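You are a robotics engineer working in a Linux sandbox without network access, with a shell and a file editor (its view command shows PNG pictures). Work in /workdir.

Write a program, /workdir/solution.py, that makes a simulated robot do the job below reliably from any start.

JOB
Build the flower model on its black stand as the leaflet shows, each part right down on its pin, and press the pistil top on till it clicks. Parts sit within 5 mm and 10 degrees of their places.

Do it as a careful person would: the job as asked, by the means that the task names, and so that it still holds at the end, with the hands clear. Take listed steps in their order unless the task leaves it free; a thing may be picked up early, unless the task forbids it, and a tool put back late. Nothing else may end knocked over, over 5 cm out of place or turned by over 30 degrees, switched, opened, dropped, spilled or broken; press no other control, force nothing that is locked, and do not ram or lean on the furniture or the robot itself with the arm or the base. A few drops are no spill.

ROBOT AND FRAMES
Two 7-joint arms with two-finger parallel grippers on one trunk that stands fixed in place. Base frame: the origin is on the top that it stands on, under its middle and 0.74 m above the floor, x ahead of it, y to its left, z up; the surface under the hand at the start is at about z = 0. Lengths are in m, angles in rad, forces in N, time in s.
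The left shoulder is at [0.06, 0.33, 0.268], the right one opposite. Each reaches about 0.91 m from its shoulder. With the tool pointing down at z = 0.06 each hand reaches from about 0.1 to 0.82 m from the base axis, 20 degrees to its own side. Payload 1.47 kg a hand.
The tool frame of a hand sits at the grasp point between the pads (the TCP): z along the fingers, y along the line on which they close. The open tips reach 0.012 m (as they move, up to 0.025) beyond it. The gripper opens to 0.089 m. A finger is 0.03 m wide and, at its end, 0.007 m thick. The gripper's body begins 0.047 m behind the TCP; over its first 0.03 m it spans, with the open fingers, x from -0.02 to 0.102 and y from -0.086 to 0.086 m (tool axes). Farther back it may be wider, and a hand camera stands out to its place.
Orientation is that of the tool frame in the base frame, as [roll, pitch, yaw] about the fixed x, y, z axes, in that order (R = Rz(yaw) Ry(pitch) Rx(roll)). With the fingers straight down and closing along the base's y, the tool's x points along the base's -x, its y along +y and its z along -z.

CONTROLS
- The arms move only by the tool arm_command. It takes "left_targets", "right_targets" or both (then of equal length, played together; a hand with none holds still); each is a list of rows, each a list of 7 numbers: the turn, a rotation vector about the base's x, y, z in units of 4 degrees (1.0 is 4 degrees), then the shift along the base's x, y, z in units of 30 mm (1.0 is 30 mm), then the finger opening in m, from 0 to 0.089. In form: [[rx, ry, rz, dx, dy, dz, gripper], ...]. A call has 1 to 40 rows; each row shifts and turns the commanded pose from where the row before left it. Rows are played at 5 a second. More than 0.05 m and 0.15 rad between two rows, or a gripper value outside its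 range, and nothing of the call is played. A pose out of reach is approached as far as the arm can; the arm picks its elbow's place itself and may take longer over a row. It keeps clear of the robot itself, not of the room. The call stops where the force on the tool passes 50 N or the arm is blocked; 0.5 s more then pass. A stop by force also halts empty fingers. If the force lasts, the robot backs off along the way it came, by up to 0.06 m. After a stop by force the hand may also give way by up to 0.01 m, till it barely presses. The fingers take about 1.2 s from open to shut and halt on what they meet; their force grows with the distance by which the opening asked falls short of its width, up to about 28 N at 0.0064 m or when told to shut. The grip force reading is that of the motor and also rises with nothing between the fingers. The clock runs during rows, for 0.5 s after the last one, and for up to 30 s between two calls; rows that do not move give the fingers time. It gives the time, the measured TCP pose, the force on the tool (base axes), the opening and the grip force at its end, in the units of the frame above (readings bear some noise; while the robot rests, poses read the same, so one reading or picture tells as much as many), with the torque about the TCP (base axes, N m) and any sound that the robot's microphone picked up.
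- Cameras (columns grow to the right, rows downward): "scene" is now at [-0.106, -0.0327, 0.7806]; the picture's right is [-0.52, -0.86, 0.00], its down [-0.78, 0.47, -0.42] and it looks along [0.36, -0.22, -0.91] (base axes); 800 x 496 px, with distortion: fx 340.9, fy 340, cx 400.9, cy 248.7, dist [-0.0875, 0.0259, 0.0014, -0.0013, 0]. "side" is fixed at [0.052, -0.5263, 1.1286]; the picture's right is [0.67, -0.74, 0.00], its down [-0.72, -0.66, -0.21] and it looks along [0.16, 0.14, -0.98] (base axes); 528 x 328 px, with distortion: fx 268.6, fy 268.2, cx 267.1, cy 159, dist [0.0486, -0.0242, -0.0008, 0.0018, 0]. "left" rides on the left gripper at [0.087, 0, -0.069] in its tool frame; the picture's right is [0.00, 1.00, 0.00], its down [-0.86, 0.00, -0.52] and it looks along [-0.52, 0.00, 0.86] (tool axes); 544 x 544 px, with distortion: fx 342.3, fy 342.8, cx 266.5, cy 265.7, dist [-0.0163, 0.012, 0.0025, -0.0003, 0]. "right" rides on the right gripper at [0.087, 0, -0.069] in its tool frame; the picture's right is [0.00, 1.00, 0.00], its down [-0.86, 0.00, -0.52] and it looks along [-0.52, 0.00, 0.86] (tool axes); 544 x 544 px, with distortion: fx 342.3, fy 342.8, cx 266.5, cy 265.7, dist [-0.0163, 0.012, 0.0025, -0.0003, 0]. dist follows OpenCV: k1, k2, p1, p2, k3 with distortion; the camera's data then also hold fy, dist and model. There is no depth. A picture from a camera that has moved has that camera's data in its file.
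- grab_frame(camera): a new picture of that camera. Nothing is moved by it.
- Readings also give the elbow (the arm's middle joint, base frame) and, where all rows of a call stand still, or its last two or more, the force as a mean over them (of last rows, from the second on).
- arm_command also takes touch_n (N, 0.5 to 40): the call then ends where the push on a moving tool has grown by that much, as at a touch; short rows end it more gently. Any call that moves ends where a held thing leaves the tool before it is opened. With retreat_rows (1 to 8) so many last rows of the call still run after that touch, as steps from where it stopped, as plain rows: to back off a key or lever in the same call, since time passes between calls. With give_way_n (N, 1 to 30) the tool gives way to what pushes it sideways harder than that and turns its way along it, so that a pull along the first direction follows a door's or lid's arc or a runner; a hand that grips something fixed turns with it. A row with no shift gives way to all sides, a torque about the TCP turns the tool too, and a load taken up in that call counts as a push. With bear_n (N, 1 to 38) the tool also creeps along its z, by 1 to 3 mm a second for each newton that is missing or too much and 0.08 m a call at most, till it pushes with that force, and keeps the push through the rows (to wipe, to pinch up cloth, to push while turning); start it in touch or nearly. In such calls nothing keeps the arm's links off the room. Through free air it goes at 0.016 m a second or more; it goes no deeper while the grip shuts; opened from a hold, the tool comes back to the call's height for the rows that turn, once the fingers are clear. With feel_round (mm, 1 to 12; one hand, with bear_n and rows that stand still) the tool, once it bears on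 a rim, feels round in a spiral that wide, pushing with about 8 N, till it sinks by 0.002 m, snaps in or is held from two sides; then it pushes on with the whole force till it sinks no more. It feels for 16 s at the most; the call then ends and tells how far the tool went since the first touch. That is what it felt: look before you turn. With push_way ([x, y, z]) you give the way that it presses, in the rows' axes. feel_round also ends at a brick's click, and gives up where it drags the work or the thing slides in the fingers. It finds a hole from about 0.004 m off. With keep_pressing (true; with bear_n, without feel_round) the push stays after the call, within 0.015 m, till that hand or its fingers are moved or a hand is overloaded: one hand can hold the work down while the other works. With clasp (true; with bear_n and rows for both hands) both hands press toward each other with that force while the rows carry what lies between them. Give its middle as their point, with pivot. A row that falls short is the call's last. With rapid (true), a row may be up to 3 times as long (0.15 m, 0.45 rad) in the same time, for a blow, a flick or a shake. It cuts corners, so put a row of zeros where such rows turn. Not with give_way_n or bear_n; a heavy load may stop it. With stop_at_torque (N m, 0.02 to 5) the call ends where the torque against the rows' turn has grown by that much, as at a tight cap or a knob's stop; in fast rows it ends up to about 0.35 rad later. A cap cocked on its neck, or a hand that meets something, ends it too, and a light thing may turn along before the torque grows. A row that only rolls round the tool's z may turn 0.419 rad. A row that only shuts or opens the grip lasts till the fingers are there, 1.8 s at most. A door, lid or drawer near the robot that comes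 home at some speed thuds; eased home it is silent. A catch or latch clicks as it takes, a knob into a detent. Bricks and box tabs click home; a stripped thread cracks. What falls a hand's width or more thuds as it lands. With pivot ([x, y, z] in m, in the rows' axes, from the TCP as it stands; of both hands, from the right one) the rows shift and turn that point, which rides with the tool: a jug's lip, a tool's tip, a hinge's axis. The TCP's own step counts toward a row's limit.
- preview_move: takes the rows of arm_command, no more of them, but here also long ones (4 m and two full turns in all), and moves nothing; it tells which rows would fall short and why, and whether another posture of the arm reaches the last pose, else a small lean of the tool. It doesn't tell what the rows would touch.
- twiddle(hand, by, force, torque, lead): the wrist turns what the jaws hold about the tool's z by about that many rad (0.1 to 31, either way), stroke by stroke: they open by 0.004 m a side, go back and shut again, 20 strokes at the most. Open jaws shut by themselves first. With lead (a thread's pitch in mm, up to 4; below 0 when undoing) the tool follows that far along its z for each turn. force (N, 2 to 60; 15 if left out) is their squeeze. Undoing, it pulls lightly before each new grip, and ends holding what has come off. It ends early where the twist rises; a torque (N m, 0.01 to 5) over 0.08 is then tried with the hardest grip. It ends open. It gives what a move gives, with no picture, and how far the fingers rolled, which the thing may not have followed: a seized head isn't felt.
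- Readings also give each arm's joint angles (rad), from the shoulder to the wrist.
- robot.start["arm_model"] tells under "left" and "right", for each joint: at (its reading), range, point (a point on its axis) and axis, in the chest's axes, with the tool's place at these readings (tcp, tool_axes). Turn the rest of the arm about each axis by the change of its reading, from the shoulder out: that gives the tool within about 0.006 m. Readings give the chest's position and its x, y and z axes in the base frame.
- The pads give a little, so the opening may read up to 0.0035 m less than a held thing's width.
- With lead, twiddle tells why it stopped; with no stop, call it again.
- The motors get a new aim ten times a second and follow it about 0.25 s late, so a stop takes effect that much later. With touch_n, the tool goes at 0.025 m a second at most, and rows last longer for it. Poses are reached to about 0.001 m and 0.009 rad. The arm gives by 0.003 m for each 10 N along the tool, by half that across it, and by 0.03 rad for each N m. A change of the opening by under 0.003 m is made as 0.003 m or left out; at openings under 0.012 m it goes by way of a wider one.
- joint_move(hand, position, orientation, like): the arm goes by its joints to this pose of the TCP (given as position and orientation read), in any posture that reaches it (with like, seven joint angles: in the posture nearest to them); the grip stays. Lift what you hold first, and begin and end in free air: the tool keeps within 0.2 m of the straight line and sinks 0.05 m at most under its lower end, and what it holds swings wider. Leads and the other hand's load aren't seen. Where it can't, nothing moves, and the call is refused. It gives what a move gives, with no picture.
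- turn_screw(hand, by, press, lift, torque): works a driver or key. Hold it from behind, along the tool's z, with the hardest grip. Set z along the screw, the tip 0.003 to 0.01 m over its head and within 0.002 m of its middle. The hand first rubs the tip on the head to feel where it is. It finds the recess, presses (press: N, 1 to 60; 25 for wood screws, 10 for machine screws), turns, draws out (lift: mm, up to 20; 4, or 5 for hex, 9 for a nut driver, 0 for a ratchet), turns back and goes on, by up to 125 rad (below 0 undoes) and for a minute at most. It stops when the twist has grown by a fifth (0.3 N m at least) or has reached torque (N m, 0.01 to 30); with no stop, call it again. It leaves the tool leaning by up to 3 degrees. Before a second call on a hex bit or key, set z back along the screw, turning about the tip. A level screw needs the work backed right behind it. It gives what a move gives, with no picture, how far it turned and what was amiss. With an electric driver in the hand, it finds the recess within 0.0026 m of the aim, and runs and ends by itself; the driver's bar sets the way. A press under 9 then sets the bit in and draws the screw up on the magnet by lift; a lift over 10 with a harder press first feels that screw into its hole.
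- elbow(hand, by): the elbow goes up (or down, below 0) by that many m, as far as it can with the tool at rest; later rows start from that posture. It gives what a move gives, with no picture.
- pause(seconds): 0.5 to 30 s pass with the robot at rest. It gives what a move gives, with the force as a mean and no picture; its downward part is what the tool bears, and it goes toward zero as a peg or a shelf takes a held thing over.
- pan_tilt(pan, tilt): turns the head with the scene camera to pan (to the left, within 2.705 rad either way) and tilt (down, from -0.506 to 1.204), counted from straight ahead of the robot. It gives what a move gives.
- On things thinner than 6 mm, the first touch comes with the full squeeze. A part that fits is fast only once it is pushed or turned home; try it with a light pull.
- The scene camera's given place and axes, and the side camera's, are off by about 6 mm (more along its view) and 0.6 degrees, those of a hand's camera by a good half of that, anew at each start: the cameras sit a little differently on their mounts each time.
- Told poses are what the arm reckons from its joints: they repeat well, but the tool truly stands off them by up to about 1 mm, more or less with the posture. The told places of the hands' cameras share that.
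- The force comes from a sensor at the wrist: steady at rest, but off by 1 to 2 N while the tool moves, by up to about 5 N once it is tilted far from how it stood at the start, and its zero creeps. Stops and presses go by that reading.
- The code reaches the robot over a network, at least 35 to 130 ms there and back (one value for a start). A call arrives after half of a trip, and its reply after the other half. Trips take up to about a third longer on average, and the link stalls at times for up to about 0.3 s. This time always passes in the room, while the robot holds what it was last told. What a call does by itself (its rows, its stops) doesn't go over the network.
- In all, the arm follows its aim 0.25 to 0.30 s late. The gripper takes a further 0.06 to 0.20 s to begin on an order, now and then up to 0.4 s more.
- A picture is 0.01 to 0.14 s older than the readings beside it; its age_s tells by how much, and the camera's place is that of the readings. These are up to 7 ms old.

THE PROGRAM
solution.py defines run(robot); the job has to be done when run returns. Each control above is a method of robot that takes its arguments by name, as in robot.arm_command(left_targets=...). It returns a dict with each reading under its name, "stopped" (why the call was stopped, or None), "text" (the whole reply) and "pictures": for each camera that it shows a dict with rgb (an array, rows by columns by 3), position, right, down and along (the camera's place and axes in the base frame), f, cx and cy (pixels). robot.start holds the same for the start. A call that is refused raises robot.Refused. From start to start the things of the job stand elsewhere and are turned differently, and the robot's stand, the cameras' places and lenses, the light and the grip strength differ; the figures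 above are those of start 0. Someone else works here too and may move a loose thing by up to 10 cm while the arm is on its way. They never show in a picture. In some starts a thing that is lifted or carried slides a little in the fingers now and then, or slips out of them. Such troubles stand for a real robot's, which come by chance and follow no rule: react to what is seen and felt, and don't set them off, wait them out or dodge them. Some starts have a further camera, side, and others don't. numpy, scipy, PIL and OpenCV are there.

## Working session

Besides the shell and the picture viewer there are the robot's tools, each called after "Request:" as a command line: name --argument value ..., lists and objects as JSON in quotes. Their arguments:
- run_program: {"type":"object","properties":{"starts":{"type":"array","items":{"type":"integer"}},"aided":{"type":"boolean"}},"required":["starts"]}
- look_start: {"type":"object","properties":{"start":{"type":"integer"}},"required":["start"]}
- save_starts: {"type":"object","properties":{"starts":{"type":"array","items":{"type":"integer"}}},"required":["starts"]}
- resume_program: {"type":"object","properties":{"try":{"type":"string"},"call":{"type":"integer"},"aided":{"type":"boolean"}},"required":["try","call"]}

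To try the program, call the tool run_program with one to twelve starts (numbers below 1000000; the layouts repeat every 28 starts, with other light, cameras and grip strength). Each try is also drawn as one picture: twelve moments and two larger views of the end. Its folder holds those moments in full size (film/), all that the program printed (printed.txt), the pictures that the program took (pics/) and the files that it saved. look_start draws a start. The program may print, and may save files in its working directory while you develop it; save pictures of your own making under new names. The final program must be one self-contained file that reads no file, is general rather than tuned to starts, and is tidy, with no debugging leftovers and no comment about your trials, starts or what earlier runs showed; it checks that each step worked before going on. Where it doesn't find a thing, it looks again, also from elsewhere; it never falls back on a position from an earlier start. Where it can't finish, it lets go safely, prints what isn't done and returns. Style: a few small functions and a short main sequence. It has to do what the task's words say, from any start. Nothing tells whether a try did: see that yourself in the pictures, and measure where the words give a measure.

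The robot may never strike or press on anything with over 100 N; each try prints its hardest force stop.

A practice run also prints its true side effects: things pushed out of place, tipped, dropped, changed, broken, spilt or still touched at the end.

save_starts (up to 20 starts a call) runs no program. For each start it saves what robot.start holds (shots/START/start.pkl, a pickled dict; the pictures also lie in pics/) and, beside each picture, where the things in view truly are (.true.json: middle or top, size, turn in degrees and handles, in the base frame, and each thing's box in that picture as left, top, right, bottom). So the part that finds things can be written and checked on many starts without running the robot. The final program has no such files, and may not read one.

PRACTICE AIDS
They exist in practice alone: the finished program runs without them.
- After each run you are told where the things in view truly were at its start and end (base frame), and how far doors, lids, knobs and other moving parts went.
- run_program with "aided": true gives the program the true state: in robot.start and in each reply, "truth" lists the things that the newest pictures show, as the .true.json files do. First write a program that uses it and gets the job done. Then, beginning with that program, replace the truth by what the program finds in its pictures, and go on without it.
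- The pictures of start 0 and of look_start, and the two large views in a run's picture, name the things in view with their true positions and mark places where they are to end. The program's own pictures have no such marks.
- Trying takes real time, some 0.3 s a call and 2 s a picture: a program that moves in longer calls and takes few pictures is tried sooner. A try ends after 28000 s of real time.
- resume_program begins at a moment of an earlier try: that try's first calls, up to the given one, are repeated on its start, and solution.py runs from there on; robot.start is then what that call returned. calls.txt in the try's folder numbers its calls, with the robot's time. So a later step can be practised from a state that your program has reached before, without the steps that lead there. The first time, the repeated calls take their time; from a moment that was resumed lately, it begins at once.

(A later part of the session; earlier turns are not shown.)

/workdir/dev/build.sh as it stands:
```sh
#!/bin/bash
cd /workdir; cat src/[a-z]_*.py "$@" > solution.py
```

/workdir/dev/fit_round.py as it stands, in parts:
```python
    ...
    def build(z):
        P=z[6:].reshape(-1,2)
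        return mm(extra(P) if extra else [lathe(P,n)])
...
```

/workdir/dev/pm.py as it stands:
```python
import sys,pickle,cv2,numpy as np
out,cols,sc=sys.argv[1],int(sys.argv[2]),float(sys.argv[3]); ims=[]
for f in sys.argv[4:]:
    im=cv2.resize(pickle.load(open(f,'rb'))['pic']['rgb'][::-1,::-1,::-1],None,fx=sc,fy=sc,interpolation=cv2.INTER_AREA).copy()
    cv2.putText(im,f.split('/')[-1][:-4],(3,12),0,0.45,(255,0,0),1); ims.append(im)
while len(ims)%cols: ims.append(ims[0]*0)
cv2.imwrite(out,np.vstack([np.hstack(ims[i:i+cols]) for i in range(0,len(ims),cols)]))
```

Request:
run_program --starts '[0,1,2,3,4,5,6]'

```text
start 0: the program ran to its end; ended at 49 s after 42 calls; force stops 0; side effects: none; picture: runs/010_start0/film.png
truly, at the start (base frame, m): flower model stand middle [0.367, -0.257, 0.058], turned 82.0 degrees; model leaf middle [0.383, 0.127, 0.014], turned 123.0 degrees; model leaf middle [0.094, -0.551, 0.009], turned -3.0 degrees; narrow sepal middle [0.449, -0.421, 0.016], turned -7.0 degrees; model petal middle [0.131, 0.109, 0.005], turned -33.0 degrees; stamen middle [0.338, -0.433, 0.042], turned -88.0 degrees; narrow sepal middle [0.425, -0.485, 0.027], turned 2.0 degrees; model petal middle [0.283, 0.004, 0.036], turned 4.0 degrees; narrow sepal middle [0.437, -0.576, 0.02], turned 142.0 degrees; model petal middle [0.289, -0.079, 0.036], turned 4.0 degrees; narrow sepal middle [0.175, -0.664, 0.01], turned 37.0 degrees; model petal middle [0.398, 0.012, 0.036], turned 4.0 degrees; stamen middle [0.342, -0.55, 0.042], turned -88.0 degrees; narrow sepal middle [0.427, -0.675, 0.016], turned -119.0 degrees; model petal middle [0.404, -0.07, 0.036], turned 4.0 degrees; stamen middle [0.343, -0.589, 0.042], turned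 -88.0 degrees
truly, at the end (base frame, m): flower model stand middle [0.367, -0.257, 0.058], turned 82.0 degrees; model leaf middle [0.383, 0.127, 0.014], turned 123.0 degrees; model leaf middle [0.094, -0.551, 0.009], turned -3.0 degrees; narrow sepal middle [0.449, -0.421, 0.016], turned -7.0 degrees; model petal middle [0.131, 0.109, 0.005], turned -33.0 degrees; stamen middle [0.338, -0.433, 0.042], turned -88.0 degrees; narrow sepal middle [0.425, -0.485, 0.027], turned 2.0 degrees; model petal middle [0.283, 0.004, 0.036], turned 4.0 degrees; stamen middle [0.339, -0.472, 0.042], turned -88.0 degrees; narrow sepal middle [0.437, -0.576, 0.02], turned 142.0 degrees; model petal middle [0.289, -0.079, 0.036], turned 4.0 degrees; stamen middle [0.34, -0.511, 0.042], turned -88.0 degrees; narrow sepal middle [0.175, -0.664, 0.01], turned 37.0 degrees; model petal middle [0.398, 0.012, 0.036], turned 4.0 degrees; stamen middle [0.342, -0.55, 0.042], turned -88.0 degrees; narrow sepal middle [0.427, -0.675, 0.016], turned -119.0 degrees

start 1: the program ran to its end; ended at 49 s after 42 calls; force stops 0; side effects: none; picture: runs/010_start1/film.png
truly, at the start (base frame, m): flower model stand middle [0.318, -0.122, 0.058], turned -91.0 degrees; model leaf middle [0.425, 0.344, 0.009], turned 118.0 degrees; model leaf middle [0.147, -0.601, 0.009], turned 1.0 degrees; narrow sepal middle [0.114, -0.188, 0.01], turned -142.0 degrees; model petal middle [0.25, 0.248, 0.011], turned 128.0 degrees; stamen middle [0.323, -0.341, 0.042], turned -90.0 degrees; narrow sepal middle [0.253, -0.619, 0.01], turned -152.0 degrees; model petal middle [0.278, 0.125, 0.036], turned 0.0 degrees; stamen middle [0.323, -0.38, 0.042], turned -90.0 degrees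; narrow sepal middle [0.441, -0.324, 0.011], turned 180.0 degrees; model petal middle [0.278, 0.042, 0.036], turned 0.0 degrees; stamen middle [0.323, -0.419, 0.042], turned -90.0 degrees; narrow sepal middle [0.146, -0.461, 0.01], turned 173.0 degrees; model petal middle [0.393, 0.125, 0.036], turned 0.0 degrees; stamen middle [0.323, -0.458, 0.042], turned -90.0 degrees; narrow sepal middle [0.499, -0.471, 0.01], turned 109.0 degrees
truly, at the end (base frame, m): flower model stand middle [0.318, -0.122, 0.058], turned -91.0 degrees; model leaf middle [0.425, 0.344, 0.009], turned 118.0 degrees; model leaf middle [0.147, -0.601, 0.009], turned 1.0 degrees; narrow sepal middle [0.114, -0.188, 0.01], turned -142.0 degrees; model petal middle [0.25, 0.248, 0.011], turned 128.0 degrees; stamen middle [0.323, -0.341, 0.042], turned -90.0 degrees; narrow sepal middle [0.253, -0.619, 0.01], turned -152.0 degrees; model petal middle [0.278, 0.125, 0.036], turned 0.0 degrees; stamen middle [0.323, -0.38, 0.042], turned -90.0 degrees; narrow sepal middle [0.441, -0.324, 0.011], turned 180.0 degrees; model petal middle [0.278, 0.042, 0.036], turned 0.0 degrees; stamen middle [0.323, -0.419, 0.042], turned -90.0 degrees; narrow sepal middle [0.146, -0.461, 0.01], turned 173.0 degrees; model petal middle [0.393, 0.125, 0.036], turned 0.0 degrees; stamen middle [0.323, -0.458, 0.042], turned -90.0 degrees; narrow sepal middle [0.499, -0.471, 0.01], turned 109.0 degrees

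start 2: the program ran to its end; ended at 50 s after 42 calls; force stops 0; side effects: none; picture: runs/010_start2/film.png
truly, at the start (base frame, m): flower model stand middle [0.315, -0.26, 0.058], turned -90.0 degrees; model leaf middle [0.429, 0.058, 0.019], turned -169.0 degrees; model leaf middle [0.204, -0.618, 0.02], turned -82.0 degrees; narrow sepal middle [0.456, -0.674, 0.01], turned 122.0 degrees; model petal middle [0.307, 0.091, 0.036], turned -1.0 degrees; stamen middle [0.308, -0.453, 0.042], turned -92.0 degrees; narrow sepal middle [0.381, -0.417, 0.016], turned 124.0 degrees; model petal middle [0.305, 0.008, 0.036], turned -1.0 degrees; stamen middle [0.307, -0.492, 0.042], turned -92.0 degrees; narrow sepal middle [0.46, -0.268, 0.01], turned 92.0 degrees; model petal middle [0.303, -0.075, 0.036], turned -1.0 degrees; stamen middle [0.305, -0.531, 0.042], turned -92.0 degrees; narrow sepal middle [0.34, -0.542, 0.02], turned -89.0 degrees; model petal middle [0.119, -0.159, 0.005], turned -101.0 degrees; stamen middle [0.304, -0.57, 0.042], turned -92.0 degrees; narrow sepal middle [0.175, -0.492, 0.01], turned -97.0 degrees
truly, at the end (base frame, m): flower model stand middle [0.315, -0.26, 0.058], turned -90.0 degrees; model leaf middle [0.429, 0.058, 0.019], turned -169.0 degrees; model leaf middle [0.204, -0.618, 0.02], turned -82.0 degrees; narrow sepal middle [0.456, -0.674, 0.01], turned 122.0 degrees; model petal middle [0.307, 0.091, 0.036], turned -1.0 degrees; stamen middle [0.308, -0.453, 0.042], turned -92.0 degrees; narrow sepal middle [0.381, -0.417, 0.016], turned 124.0 degrees; model petal middle [0.305, 0.008, 0.036], turned -1.0 degrees; stamen middle [0.307, -0.492, 0.042], turned -92.0 degrees; narrow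 sepal middle [0.46, -0.268, 0.01], turned 92.0 degrees; model petal middle [0.303, -0.075, 0.036], turned -1.0 degrees; stamen middle [0.305, -0.531, 0.042], turned -92.0 degrees; narrow sepal middle [0.34, -0.542, 0.02], turned -89.0 degrees; model petal middle [0.119, -0.159, 0.005], turned -101.0 degrees; stamen middle [0.304, -0.57, 0.042], turned -92.0 degrees; narrow sepal middle [0.175, -0.492, 0.01], turned -97.0 degrees

start 3: the program ran to its end; ended at 47 s after 42 calls; force stops 0; side effects: none; picture: runs/010_start3/film.png
truly, at the start (base frame, m): flower model stand middle [0.325, -0.435, 0.058], turned 171.0 degrees; model leaf middle [0.494, 0.027, 0.009], turned 36.0 degrees; model leaf middle [0.283, -0.833, 0.029], turned 0.0 degrees; narrow sepal middle [0.193, -0.898, 0.01], turned -21.0 degrees; model petal middle [0.275, -0.05, 0.011], turned 102.0 degrees; stamen middle [0.323, -0.641, 0.042], turned -90.0 degrees; narrow sepal middle [0.379, -0.589, 0.01], turned 21.0 degrees; model petal middle [0.043, -0.202, 0.005], turned 122.0 degrees; stamen middle [0.323, -0.68, 0.042], turned -90.0 degrees; narrow sepal middle [0.11, -0.468, 0.01], turned 105.0 degrees; model petal middle [0.278, -0.258, 0.036], turned 0.0 degrees; stamen middle [0.323, -0.719, 0.042], turned -90.0 degrees; narrow sepal middle [0.583, -0.709, 0.01], turned 69.0 degrees; model petal middle [0.393, -0.175, 0.036], turned 0.0 degrees; stamen middle [0.323, -0.758, 0.042], turned -90.0 degrees; narrow sepal middle [0.079, -0.596, 0.01], turned -123.0 degrees
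truly, at the end (base frame, m): flower model stand middle [0.325, -0.435, 0.058], turned 171.0 degrees; model leaf middle [0.494, 0.027, 0.009], turned 36.0 degrees; model leaf middle [0.283, -0.833, 0.029], turned 0.0 degrees; narrow sepal middle [0.193, -0.898, 0.01], turned -21.0 degrees; model petal middle [0.275, -0.05, 0.011], turned 102.0 degrees; stamen middle [0.323, -0.641, 0.042], turned -90.0 degrees; narrow sepal middle [0.379, -0.589, 0.01], turned 21.0 degrees; model petal middle [0.043, -0.202, 0.005], turned 122.0 degrees; stamen middle [0.323, -0.68, 0.042], turned -90.0 degrees; narrow sepal middle [0.11, -0.468, 0.01], turned 105.0 degrees; model petal middle [0.278, -0.258, 0.036], turned 0.0 degrees; stamen middle [0.323, -0.719, 0.042], turned -90.0 degrees; narrow sepal middle [0.583, -0.709, 0.01], turned 69.0 degrees; model petal middle [0.393, -0.175, 0.036], turned 0.0 degrees; stamen middle [0.323, -0.758, 0.042], turned -90.0 degrees; narrow sepal middle [0.079, -0.596, 0.01], turned -123.0 degrees

start 4: the program ran to its end; ended at 51 s after 43 calls; force stops 0; side effects: none; picture: runs/010_start4/film.png
truly, at the start (base frame, m): flower model stand middle [0.343, -0.042, 0.058], turned -107.0 degrees; model leaf middle [0.439, 0.409, 0.014], turned 114.0 degrees; model leaf middle [0.263, -0.505, 0.009], turned -29.0 degrees; narrow sepal middle [0.437, -0.231, 0.013], turned 153.0 degrees; model petal middle [0.288, 0.357, 0.036], turned -5.0 degrees; stamen middle [0.323, -0.241, 0.042], turned -90.0 degrees; narrow sepal middle [0.42, -0.487, 0.01], turned 154.0 degrees; model petal middle [0.281, 0.274, 0.036], turned -5.0 degrees; stamen middle [0.323, -0.28, 0.042], turned -90.0 degrees; narrow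 sepal middle [0.147, -0.03, 0.01], turned 68.0 degrees; model petal middle [0.274, 0.191, 0.036], turned -5.0 degrees; stamen middle [0.323, -0.319, 0.042], turned -90.0 degrees; narrow sepal middle [0.243, -0.251, 0.02], turned -124.0 degrees; model petal middle [0.395, 0.264, 0.036], turned -5.0 degrees; stamen middle [0.323, -0.358, 0.042], turned -90.0 degrees; narrow sepal middle [0.504, -0.314, 0.01], turned 63.0 degrees
truly, at the end (base frame, m): flower model stand middle [0.343, -0.042, 0.058], turned -107.0 degrees; model leaf middle [0.439, 0.409, 0.014], turned 114.0 degrees; model leaf middle [0.263, -0.505, 0.009], turned -29.0 degrees; narrow sepal middle [0.437, -0.231, 0.013], turned 153.0 degrees; model petal middle [0.288, 0.357, 0.036], turned -5.0 degrees; stamen middle [0.323, -0.241, 0.042], turned -90.0 degrees; narrow sepal middle [0.42, -0.487, 0.01], turned 154.0 degrees; model petal middle [0.281, 0.274, 0.036], turned -5.0 degrees; stamen middle [0.323, -0.28, 0.042], turned -90.0 degrees; narrow sepal middle [0.147, -0.03, 0.01], turned 68.0 degrees; model petal middle [0.274, 0.191, 0.036], turned -5.0 degrees; stamen middle [0.323, -0.319, 0.042], turned -90.0 degrees; narrow sepal middle [0.243, -0.251, 0.02], turned -124.0 degrees; model petal middle [0.395, 0.264, 0.036], turned -5.0 degrees; stamen middle [0.323, -0.358, 0.042], turned -90.0 degrees; narrow sepal middle [0.504, -0.314, 0.01], turned 63.0 degrees

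start 5: the program ran to its end; ended at 51 s after 43 calls; force stops 0; side effects: none; picture: runs/010_start5/film.png
truly, at the start (base frame, m): flower model stand middle [0.302, -0.089, 0.058], turned -88.0 degrees; model leaf middle [0.427, 0.394, 0.013], turned 91.0 degrees; model leaf middle [0.268, -0.429, 0.029], turned -4.0 degrees; narrow sepal middle [0.492, -0.325, 0.01], turned -177.0 degrees; model petal middle [0.187, 0.346, 0.01], turned -3.0 degrees; stamen middle [0.321, -0.24, 0.042], turned -94.0 degrees; narrow sepal middle [0.453, -0.128, 0.01], turned 91.0 degrees; model petal middle [0.261, 0.221, 0.036], turned 1.0 degrees; stamen middle [0.318, -0.279, 0.042], turned -94.0 degrees; model petal middle [0.166, 0.087, 0.005], turned 173.0 degrees; stamen middle [0.316, -0.318, 0.042], turned -94.0 degrees; narrow sepal middle [0.189, -0.248, 0.01], turned 54.0 degrees; model petal middle [0.501, 0.256, 0.005], turned -107.0 degrees; stamen middle [0.313, -0.357, 0.042], turned -94.0 degrees; narrow sepal middle [0.508, -0.401, 0.01], turned 153.0 degrees; model petal middle [0.377, 0.14, 0.036], turned 1.0 degrees
truly, at the end (base frame, m): flower model stand middle [0.302, -0.089, 0.058], turned -88.0 degrees; model leaf middle [0.427, 0.394, 0.013], turned 91.0 degrees; model leaf middle [0.268, -0.429, 0.029], turned -4.0 degrees; narrow sepal middle [0.492, -0.325, 0.01], turned -177.0 degrees; model petal middle [0.187, 0.346, 0.01], turned -3.0 degrees; stamen middle [0.321, -0.24, 0.042], turned -94.0 degrees; narrow sepal middle [0.453, -0.128, 0.01], turned 91.0 degrees; model petal middle [0.261, 0.221, 0.036], turned 1.0 degrees; stamen middle [0.318, -0.279, 0.042], turned -94.0 degrees; narrow sepal middle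 [0.08, -0.427, 0.01], turned 161.0 degrees; model petal middle [0.166, 0.087, 0.005], turned 173.0 degrees; stamen middle [0.316, -0.318, 0.042], turned -94.0 degrees; narrow sepal middle [0.189, -0.248, 0.01], turned 54.0 degrees; model petal middle [0.501, 0.256, 0.005], turned -107.0 degrees; stamen middle [0.313, -0.357, 0.042], turned -94.0 degrees; narrow sepal middle [0.508, -0.401, 0.01], turned 153.0 degrees

start 6: the program ran to its end; ended at 50 s after 42 calls; force stops 0; side effects: none; picture: runs/010_start6/film.png
truly, at the start (base frame, m): flower model stand middle [0.308, -0.392, 0.058], turned -85.0 degrees; model leaf middle [0.335, -0.008, 0.013], turned -118.0 degrees; model leaf middle [0.063, -0.788, 0.009], turned 147.0 degrees; narrow sepal middle [0.253, -0.832, 0.016], turned -135.0 degrees; model petal middle [0.155, -0.021, 0.011], turned 168.0 degrees; stamen middle [0.273, -0.591, 0.042], turned -90.0 degrees; narrow sepal middle [0.055, -0.653, 0.01], turned -176.0 degrees; model petal middle [0.212, -0.134, 0.036], turned 5.0 degrees; stamen middle [0.273, -0.63, 0.042], turned -90.0 degrees; narrow sepal middle [0.459, -0.785, 0.01], turned 168.0 degrees; model petal middle [0.219, -0.217, 0.036], turned 5.0 degrees; stamen middle [0.273, -0.669, 0.042], turned -90.0 degrees; narrow sepal middle [0.403, -0.653, 0.016], turned -4.0 degrees; model petal middle [0.327, -0.125, 0.036], turned 5.0 degrees; stamen middle [0.273, -0.708, 0.042], turned -90.0 degrees; narrow sepal middle [0.385, -0.736, 0.02], turned 68.0 degrees
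truly, at the end (base frame, m): flower model stand middle [0.308, -0.392, 0.058], turned -85.0 degrees; model leaf middle [0.335, -0.008, 0.013], turned -118.0 degrees; model leaf middle [0.063, -0.788, 0.009], turned 147.0 degrees; narrow sepal middle [0.253, -0.832, 0.016], turned -135.0 degrees; model petal middle [0.155, -0.021, 0.011], turned 168.0 degrees; stamen middle [0.273, -0.591, 0.042], turned -90.0 degrees; narrow sepal middle [0.055, -0.653, 0.01], turned -176.0 degrees; model petal middle [0.212, -0.134, 0.036], turned 5.0 degrees; stamen middle [0.273, -0.63, 0.042], turned -90.0 degrees; narrow sepal middle [0.459, -0.785, 0.01], turned 168.0 degrees; model petal middle [0.219, -0.217, 0.036], turned 5.0 degrees; stamen middle [0.273, -0.669, 0.042], turned -90.0 degrees; narrow sepal middle [0.403, -0.653, 0.016], turned -4.0 degrees; model petal middle [0.327, -0.125, 0.036], turned 5.0 degrees; stamen middle [0.273, -0.708, 0.042], turned -90.0 degrees; narrow sepal middle [0.385, -0.736, 0.02], turned 68.0 degrees
```

Request:
run_program --starts '[7,8,9,10,11,12,13]'

```text
start 7: the program ran to its end; ended at 49 s after 42 calls; force stops 0; side effects: none; picture: runs/011_start7/film.png
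truly, at the start (base frame, m): flower model stand middle [0.333, -0.254, 0.058], turned -165.0 degrees; model leaf middle [0.466, 0.18, 0.014], turned 97.0 degrees; model leaf middle [0.284, -0.633, 0.029], turned 0.0 degrees; narrow sepal middle [0.495, -0.619, 0.01], turned -159.0 degrees; model petal middle [0.255, 0.174, 0.006], turned -176.0 degrees; stamen middle [0.323, -0.441, 0.042], turned -90.0 degrees; narrow sepal middle [0.412, -0.531, 0.02], turned -135.0 degrees; model petal middle [0.175, -0.034, 0.005], turned -101.0 degrees; stamen middle [0.323, -0.48, 0.042], turned -90.0 degrees; narrow sepal middle [0.113, -0.601, 0.01], turned -165.0 degrees; model petal middle [0.303, -0.053, 0.036], turned -1.0 degrees; stamen middle [0.323, -0.519, 0.042], turned -90.0 degrees; narrow sepal middle [0.569, -0.68, 0.01], turned -8.0 degrees; model petal middle [0.42, 0.028, 0.036], turned -1.0 degrees; stamen middle [0.323, -0.558, 0.042], turned -90.0 degrees; narrow sepal middle [0.26, -0.501, 0.02], turned 154.0 degrees
truly, at the end (base frame, m): flower model stand middle [0.333, -0.254, 0.058], turned -165.0 degrees; model leaf middle [0.466, 0.18, 0.014], turned 97.0 degrees; model leaf middle [0.284, -0.633, 0.029], turned 0.0 degrees; narrow sepal middle [0.495, -0.619, 0.01], turned -159.0 degrees; model petal middle [0.255, 0.174, 0.006], turned -176.0 degrees; stamen middle [0.323, -0.441, 0.042], turned -90.0 degrees; narrow sepal middle [0.412, -0.531, 0.02], turned -135.0 degrees; model petal middle [0.175, -0.034, 0.005], turned -101.0 degrees; stamen middle [0.323, -0.48, 0.042], turned -90.0 degrees; narrow sepal middle [0.113, -0.601, 0.01], turned -165.0 degrees; model petal middle [0.303, -0.053, 0.036], turned -1.0 degrees; stamen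 middle [0.323, -0.519, 0.042], turned -90.0 degrees; narrow sepal middle [0.569, -0.68, 0.01], turned -8.0 degrees; model petal middle [0.42, 0.028, 0.036], turned -1.0 degrees; stamen middle [0.323, -0.558, 0.042], turned -90.0 degrees; narrow sepal middle [0.26, -0.501, 0.02], turned 154.0 degrees

start 8: the program ran to its end; ended at 52 s after 42 calls; force stops 0; side effects: none; picture: runs/011_start8/film.png
truly, at the start (base frame, m): flower model stand middle [0.22, -0.106, 0.058], turned 175.0 degrees; model leaf middle [0.521, 0.24, 0.009], turned -131.0 degrees; model leaf middle [0.162, -0.546, 0.014], turned 60.0 degrees; narrow sepal middle [0.358, -0.297, 0.027], turned 0.0 degrees; model petal middle [0.223, 0.289, 0.011], turned 59.0 degrees; stamen middle [0.273, -0.291, 0.042], turned -90.0 degrees; narrow sepal middle [0.04, -0.206, 0.01], turned 174.0 degrees; model petal middle [0.207, 0.163, 0.036], turned 3.0 degrees; stamen middle [0.273, -0.33, 0.042], turned -90.0 degrees; narrow sepal middle [0.533, -0.482, 0.01], turned 68.0 degrees; model petal middle [0.212, 0.08, 0.036], turned 3.0 degrees; stamen middle [0.273, -0.369, 0.042], turned -90.0 degrees; narrow sepal middle [0.507, -0.38, 0.01], turned 55.0 degrees; model petal middle [0.322, 0.169, 0.036], turned 3.0 degrees; stamen middle [0.273, -0.408, 0.042], turned -90.0 degrees; narrow sepal middle [0.37, -0.526, 0.014], turned 107.0 degrees
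truly, at the end (base frame, m): flower model stand middle [0.22, -0.106, 0.058], turned 175.0 degrees; model leaf middle [0.521, 0.24, 0.009], turned -131.0 degrees; model leaf middle [0.162, -0.546, 0.014], turned 60.0 degrees; narrow sepal middle [0.358, -0.297, 0.027], turned 0.0 degrees; model petal middle [0.223, 0.289, 0.011], turned 59.0 degrees; stamen middle [0.273, -0.291, 0.042], turned -90.0 degrees; narrow sepal middle [0.04, -0.206, 0.01], turned 174.0 degrees; model petal middle [0.207, 0.163, 0.036], turned 3.0 degrees; stamen middle [0.273, -0.33, 0.042], turned -90.0 degrees; narrow sepal middle [0.533, -0.482, 0.01], turned 68.0 degrees; model petal middle [0.212, 0.08, 0.036], turned 3.0 degrees; stamen middle [0.273, -0.369, 0.042], turned -90.0 degrees; narrow sepal middle [0.507, -0.38, 0.01], turned 55.0 degrees; model petal middle [0.322, 0.169, 0.036], turned 3.0 degrees; stamen middle [0.273, -0.408, 0.042], turned -90.0 degrees; narrow sepal middle [0.37, -0.526, 0.014], turned 107.0 degrees

start 9: the program ran to its end; ended at 52 s after 42 calls; force stops 0; side effects: none; picture: runs/011_start9/film.png
truly, at the start (base frame, m): flower model stand middle [0.347, -0.191, 0.058], turned 5.0 degrees; model leaf middle [0.45, 0.264, 0.009], turned -110.0 degrees; model leaf middle [0.24, -0.531, 0.014], turned 6.0 degrees; narrow sepal middle [0.172, -0.148, 0.01], turned -31.0 degrees; model petal middle [0.21, 0.251, 0.01], turned -21.0 degrees; stamen middle [0.323, -0.341, 0.042], turned -90.0 degrees; narrow sepal middle [0.511, -0.37, 0.01], turned -73.0 degrees; model petal middle [0.251, 0.115, 0.036], turned 5.0 degrees; stamen middle [0.323, -0.38, 0.042], turned -90.0 degrees; narrow sepal middle [0.414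, -0.583, 0.012], turned 135.0 degrees; model petal middle [0.233, -0.013, 0.011], turned -118.0 degrees; stamen middle [0.323, -0.419, 0.042], turned -90.0 degrees; narrow sepal middle [0.094, -0.212, 0.01], turned 154.0 degrees; model petal middle [0.366, 0.126, 0.036], turned 5.0 degrees; stamen middle [0.323, -0.458, 0.042], turned -90.0 degrees; narrow sepal middle [0.314, -0.605, 0.01], turned 6.0 degrees
truly, at the end (base frame, m): flower model stand middle [0.347, -0.191, 0.058], turned 5.0 degrees; model leaf middle [0.45, 0.264, 0.009], turned -110.0 degrees; model leaf middle [0.24, -0.531, 0.014], turned 6.0 degrees; narrow sepal middle [0.172, -0.148, 0.01], turned -31.0 degrees; model petal middle [0.21, 0.251, 0.01], turned -21.0 degrees; stamen middle [0.323, -0.341, 0.042], turned -90.0 degrees; narrow sepal middle [0.511, -0.37, 0.01], turned -73.0 degrees; model petal middle [0.251, 0.115, 0.036], turned 5.0 degrees; stamen middle [0.323, -0.38, 0.042], turned -90.0 degrees; narrow sepal middle [0.414, -0.583, 0.012], turned 135.0 degrees; model petal middle [0.233, -0.013, 0.011], turned -118.0 degrees; stamen middle [0.323, -0.419, 0.042], turned -90.0 degrees; narrow sepal middle [0.094, -0.212, 0.01], turned 154.0 degrees; model petal middle [0.366, 0.126, 0.036], turned 5.0 degrees; stamen middle [0.323, -0.458, 0.042], turned -90.0 degrees; narrow sepal middle [0.314, -0.605, 0.01], turned 6.0 degrees

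start 10: the program ran to its end; ended at 56 s after 43 calls; force stops 0; side effects: none; picture: runs/011_start10/film.png
truly, at the start (base frame, m): flower model stand middle [0.246, 0.013, 0.058], turned -94.0 degrees; model leaf middle [0.512, 0.395, 0.014], turned -16.0 degrees; model leaf middle [0.198, -0.406, 0.009], turned 137.0 degrees; narrow sepal middle [0.356, -0.454, 0.01], turned -173.0 degrees; model petal middle [0.312, 0.387, 0.036], turned -7.0 degrees; stamen middle [0.269, -0.17, 0.042], turned -81.0 degrees; narrow sepal middle [0.209, -0.177, 0.016], turned 93.0 degrees; model petal middle [0.076, 0.208, 0.005], turned -79.0 degrees; stamen middle [0.276, -0.208, 0.042], turned -81.0 degrees; narrow sepal middle [0.53, -0.366, 0.01], turned 76.0 degrees; model petal middle [0.293, 0.222, 0.036], turned -7.0 degrees; stamen middle [0.282, -0.247, 0.042], turned -81.0 degrees; narrow sepal middle [0.445, -0.175, 0.01], turned -118.0 degrees; model petal middle [0.416, 0.291, 0.036], turned -7.0 degrees; stamen middle [0.288, -0.285, 0.042], turned -81.0 degrees; narrow sepal middle [0.405, -0.062, 0.01], turned 78.0 degrees
truly, at the end (base frame, m): flower model stand middle [0.246, 0.013, 0.058], turned -94.0 degrees; model leaf middle [0.512, 0.395, 0.014], turned -16.0 degrees; model leaf middle [0.198, -0.406, 0.009], turned 137.0 degrees; narrow sepal middle [0.356, -0.454, 0.01], turned -173.0 degrees; model petal middle [0.312, 0.387, 0.036], turned -7.0 degrees; stamen middle [0.269, -0.17, 0.042], turned -81.0 degrees; narrow sepal middle [0.209, -0.177, 0.016], turned 93.0 degrees; model petal middle [0.076, 0.208, 0.005], turned -79.0 degrees; stamen middle [0.276, -0.208, 0.042], turned -81.0 degrees; narrow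 sepal middle [0.53, -0.366, 0.01], turned 76.0 degrees; model petal middle [0.293, 0.222, 0.036], turned -7.0 degrees; stamen middle [0.282, -0.247, 0.042], turned -81.0 degrees; narrow sepal middle [0.445, -0.175, 0.01], turned -118.0 degrees; model petal middle [0.416, 0.291, 0.036], turned -7.0 degrees; stamen middle [0.288, -0.285, 0.042], turned -81.0 degrees; narrow sepal middle [0.405, -0.062, 0.01], turned 78.0 degrees

start 11: the program ran to its end; ended at 51 s after 42 calls; force stops 0; side effects: none; picture: runs/011_start11/film.png
truly, at the start (base frame, m): flower model stand middle [0.337, -0.226, 0.058], turned 89.0 degrees; model leaf middle [0.291, 0.122, 0.029], turned 6.0 degrees; model leaf middle [0.179, -0.635, 0.009], turned 90.0 degrees; narrow sepal middle [0.42, -0.445, 0.02], turned -31.0 degrees; model petal middle [0.129, 0.136, 0.011], turned 177.0 degrees; stamen middle [0.323, -0.441, 0.042], turned -90.0 degrees; narrow sepal middle [0.435, -0.556, 0.02], turned 94.0 degrees; model petal middle [0.188, 0.027, 0.036], turned 6.0 degrees; stamen middle [0.323, -0.48, 0.042], turned -90.0 degrees; narrow sepal middle [0.35, -0.711, 0.01], turned -4.0 degrees; model petal middle [0.197, -0.055, 0.036], turned 6.0 degrees; stamen middle [0.323, -0.519, 0.042], turned -90.0 degrees; narrow sepal middle [0.525, -0.534, 0.01], turned 86.0 degrees; model petal middle [0.303, 0.04, 0.036], turned 6.0 degrees; stamen middle [0.323, -0.558, 0.042], turned -90.0 degrees; narrow sepal middle [0.583, -0.658, 0.01], turned -95.0 degrees
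truly, at the end (base frame, m): flower model stand middle [0.337, -0.226, 0.058], turned 89.0 degrees; model leaf middle [0.291, 0.122, 0.029], turned 6.0 degrees; model leaf middle [0.179, -0.635, 0.009], turned 90.0 degrees; narrow sepal middle [0.42, -0.445, 0.02], turned -31.0 degrees; model petal middle [0.129, 0.136, 0.011], turned 177.0 degrees; stamen middle [0.323, -0.441, 0.042], turned -90.0 degrees; narrow sepal middle [0.435, -0.556, 0.02], turned 94.0 degrees; model petal middle [0.188, 0.027, 0.036], turned 6.0 degrees; stamen middle [0.323, -0.48, 0.042], turned -90.0 degrees; narrow sepal middle [0.35, -0.711, 0.01], turned -4.0 degrees; model petal middle [0.197, -0.055, 0.036], turned 6.0 degrees; stamen middle [0.323, -0.519, 0.042], turned -90.0 degrees; narrow sepal middle [0.525, -0.534, 0.01], turned 86.0 degrees; model petal middle [0.303, 0.04, 0.036], turned 6.0 degrees; stamen middle [0.323, -0.558, 0.042], turned -90.0 degrees; narrow sepal middle [0.583, -0.658, 0.01], turned -95.0 degrees

start 12: the program ran to its end; ended at 53 s after 43 calls; force stops 0; side effects: none; picture: runs/011_start12/film.png
truly, at the start (base frame, m): flower model stand middle [0.318, 0.051, 0.058], turned -178.0 degrees; model leaf middle [0.367, 0.478, 0.029], turned -5.0 degrees; model leaf middle [0.241, -0.328, 0.009], turned 110.0 degrees; narrow sepal middle [0.271, -0.228, 0.02], turned 29.0 degrees; model petal middle [0.254, 0.489, 0.036], turned -5.0 degrees; stamen middle [0.331, -0.111, 0.042], turned -89.0 degrees; narrow sepal middle [0.418, -0.164, 0.027], turned 1.0 degrees; model petal middle [0.246, 0.406, 0.036], turned -5.0 degrees; stamen middle [0.332, -0.15, 0.042], turned -89.0 degrees; narrow sepal middle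 [0.377, -0.32, 0.014], turned 88.0 degrees; model petal middle [0.184, 0.274, 0.011], turned -169.0 degrees; stamen middle [0.333, -0.189, 0.042], turned -89.0 degrees; narrow sepal middle [0.42, -0.248, 0.02], turned -82.0 degrees; model petal middle [0.361, 0.395, 0.036], turned -5.0 degrees; stamen middle [0.334, -0.228, 0.042], turned -89.0 degrees; narrow sepal middle [0.093, -0.027, 0.01], turned -141.0 degrees
truly, at the end (base frame, m): flower model stand middle [0.318, 0.051, 0.058], turned -178.0 degrees; model leaf middle [0.367, 0.478, 0.029], turned -5.0 degrees; model leaf middle [0.241, -0.328, 0.009], turned 110.0 degrees; narrow sepal middle [0.271, -0.228, 0.02], turned 29.0 degrees; model petal middle [0.254, 0.489, 0.036], turned -5.0 degrees; stamen middle [0.331, -0.111, 0.042], turned -89.0 degrees; narrow sepal middle [0.418, -0.164, 0.027], turned 1.0 degrees; model petal middle [0.246, 0.406, 0.036], turned -5.0 degrees; stamen middle [0.332, -0.15, 0.042], turned -89.0 degrees; narrow sepal middle [0.377, -0.32, 0.014], turned 88.0 degrees; model petal middle [0.184, 0.274, 0.011], turned -169.0 degrees; stamen middle [0.333, -0.189, 0.042], turned -89.0 degrees; narrow sepal middle [0.42, -0.248, 0.02], turned -82.0 degrees; model petal middle [0.361, 0.395, 0.036], turned -5.0 degrees; stamen middle [0.334, -0.228, 0.042], turned -89.0 degrees; narrow sepal middle [0.093, -0.027, 0.01], turned -141.0 degrees

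start 13: the program ran to its end; ended at 50 s after 42 calls; force stops 0; side effects: none; picture: runs/011_start13/film.png
truly, at the start (base frame, m): flower model stand middle [0.315, 0.04, 0.058], turned -90.0 degrees; model leaf middle [0.409, 0.448, 0.014], turned 143.0 degrees; model leaf middle [0.182, -0.258, 0.014], turned 166.0 degrees; narrow sepal middle [0.139, 0.058, 0.01], turned -170.0 degrees; model petal middle [0.276, 0.424, 0.036], turned -10.0 degrees; stamen middle [0.278, -0.112, 0.042], turned -96.0 degrees; narrow sepal middle [0.454, 0.009, 0.01], turned -97.0 degrees; model petal middle [0.262, 0.343, 0.036], turned -10.0 degrees; stamen middle [0.274, -0.15, 0.042], turned -96.0 degrees; narrow sepal middle [0.421, -0.218, 0.016], turned 0.0 degrees; model petal middle [0.248, 0.261, 0.036], turned -10.0 degrees; stamen middle [0.27, -0.189, 0.042], turned -96.0 degrees; narrow sepal middle [0.473, -0.319, 0.01], turned 25.0 degrees; model petal middle [0.375, 0.323, 0.036], turned -10.0 degrees; stamen middle [0.266, -0.228, 0.042], turned -96.0 degrees; narrow sepal middle [0.36, -0.292, 0.019], turned -26.0 degrees
truly, at the end (base frame, m): flower model stand middle [0.315, 0.04, 0.058], turned -90.0 degrees; model leaf middle [0.409, 0.448, 0.014], turned 143.0 degrees; model leaf middle [0.182, -0.258, 0.014], turned 166.0 degrees; narrow sepal middle [0.139, 0.058, 0.01], turned -170.0 degrees; model petal middle [0.276, 0.424, 0.036], turned -10.0 degrees; stamen middle [0.278, -0.112, 0.042], turned -96.0 degrees; narrow sepal middle [0.454, 0.009, 0.01], turned -97.0 degrees; model petal middle [0.262, 0.343, 0.036], turned -10.0 degrees; stamen middle [0.274, -0.15, 0.042], turned -96.0 degrees; narrow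 sepal middle [0.421, -0.218, 0.016], turned 0.0 degrees; model petal middle [0.248, 0.261, 0.036], turned -10.0 degrees; stamen middle [0.27, -0.189, 0.042], turned -96.0 degrees; narrow sepal middle [0.473, -0.319, 0.01], turned 25.0 degrees; model petal middle [0.375, 0.323, 0.036], turned -10.0 degrees; stamen middle [0.266, -0.228, 0.042], turned -96.0 degrees; narrow sepal middle [0.36, -0.292, 0.019], turned -26.0 degrees
```

```bash
cd /workdir
ls runs; ls runs/011_start7 runs/011_start7/pics | head -60
```

```text
002_start1
003_start1
004_start12
005_start12
006_start7
007_start12
008_start12
009_start2
010_start0
010_start1
010_start2
010_start3
010_start4
010_start5
010_start6
011_start10
011_start11
011_start12
011_start13
011_start7
011_start8
011_start9
runs/011_start7:
calls.txt
film
film.png
pics
printed.txt
solution.py
survey_00.pkl
survey_01.pkl
survey_02.pkl
survey_03.pkl
survey_04.pkl
survey_05.pkl
survey_06.pkl
survey_07.pkl
survey_08.pkl
survey_09.pkl
survey_10.pkl
survey_11.pkl
survey_12.pkl
survey_13.pkl
survey_14.pkl
survey_15.pkl

runs/011_start7/pics:
000_left.json
000_left.png
000_right.json
000_right.png
000_scene.json
000_scene.png
000_side.json
000_side.png
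009_right.json
009_right.png
012_right.json
012_right.png
014_right.json
014_right.png
016_right.json
016_right.png
019_right.json
019_right.png
021_right.json
021_right.png
023_right.json
023_right.png
026_right.json
026_right.png
034_left.json
034_left.png
036_left.json
036_left.png
038_left.json
038_left.png
041_left.json
041_left.png
043_left.json
043_left.png
045_left.json
```

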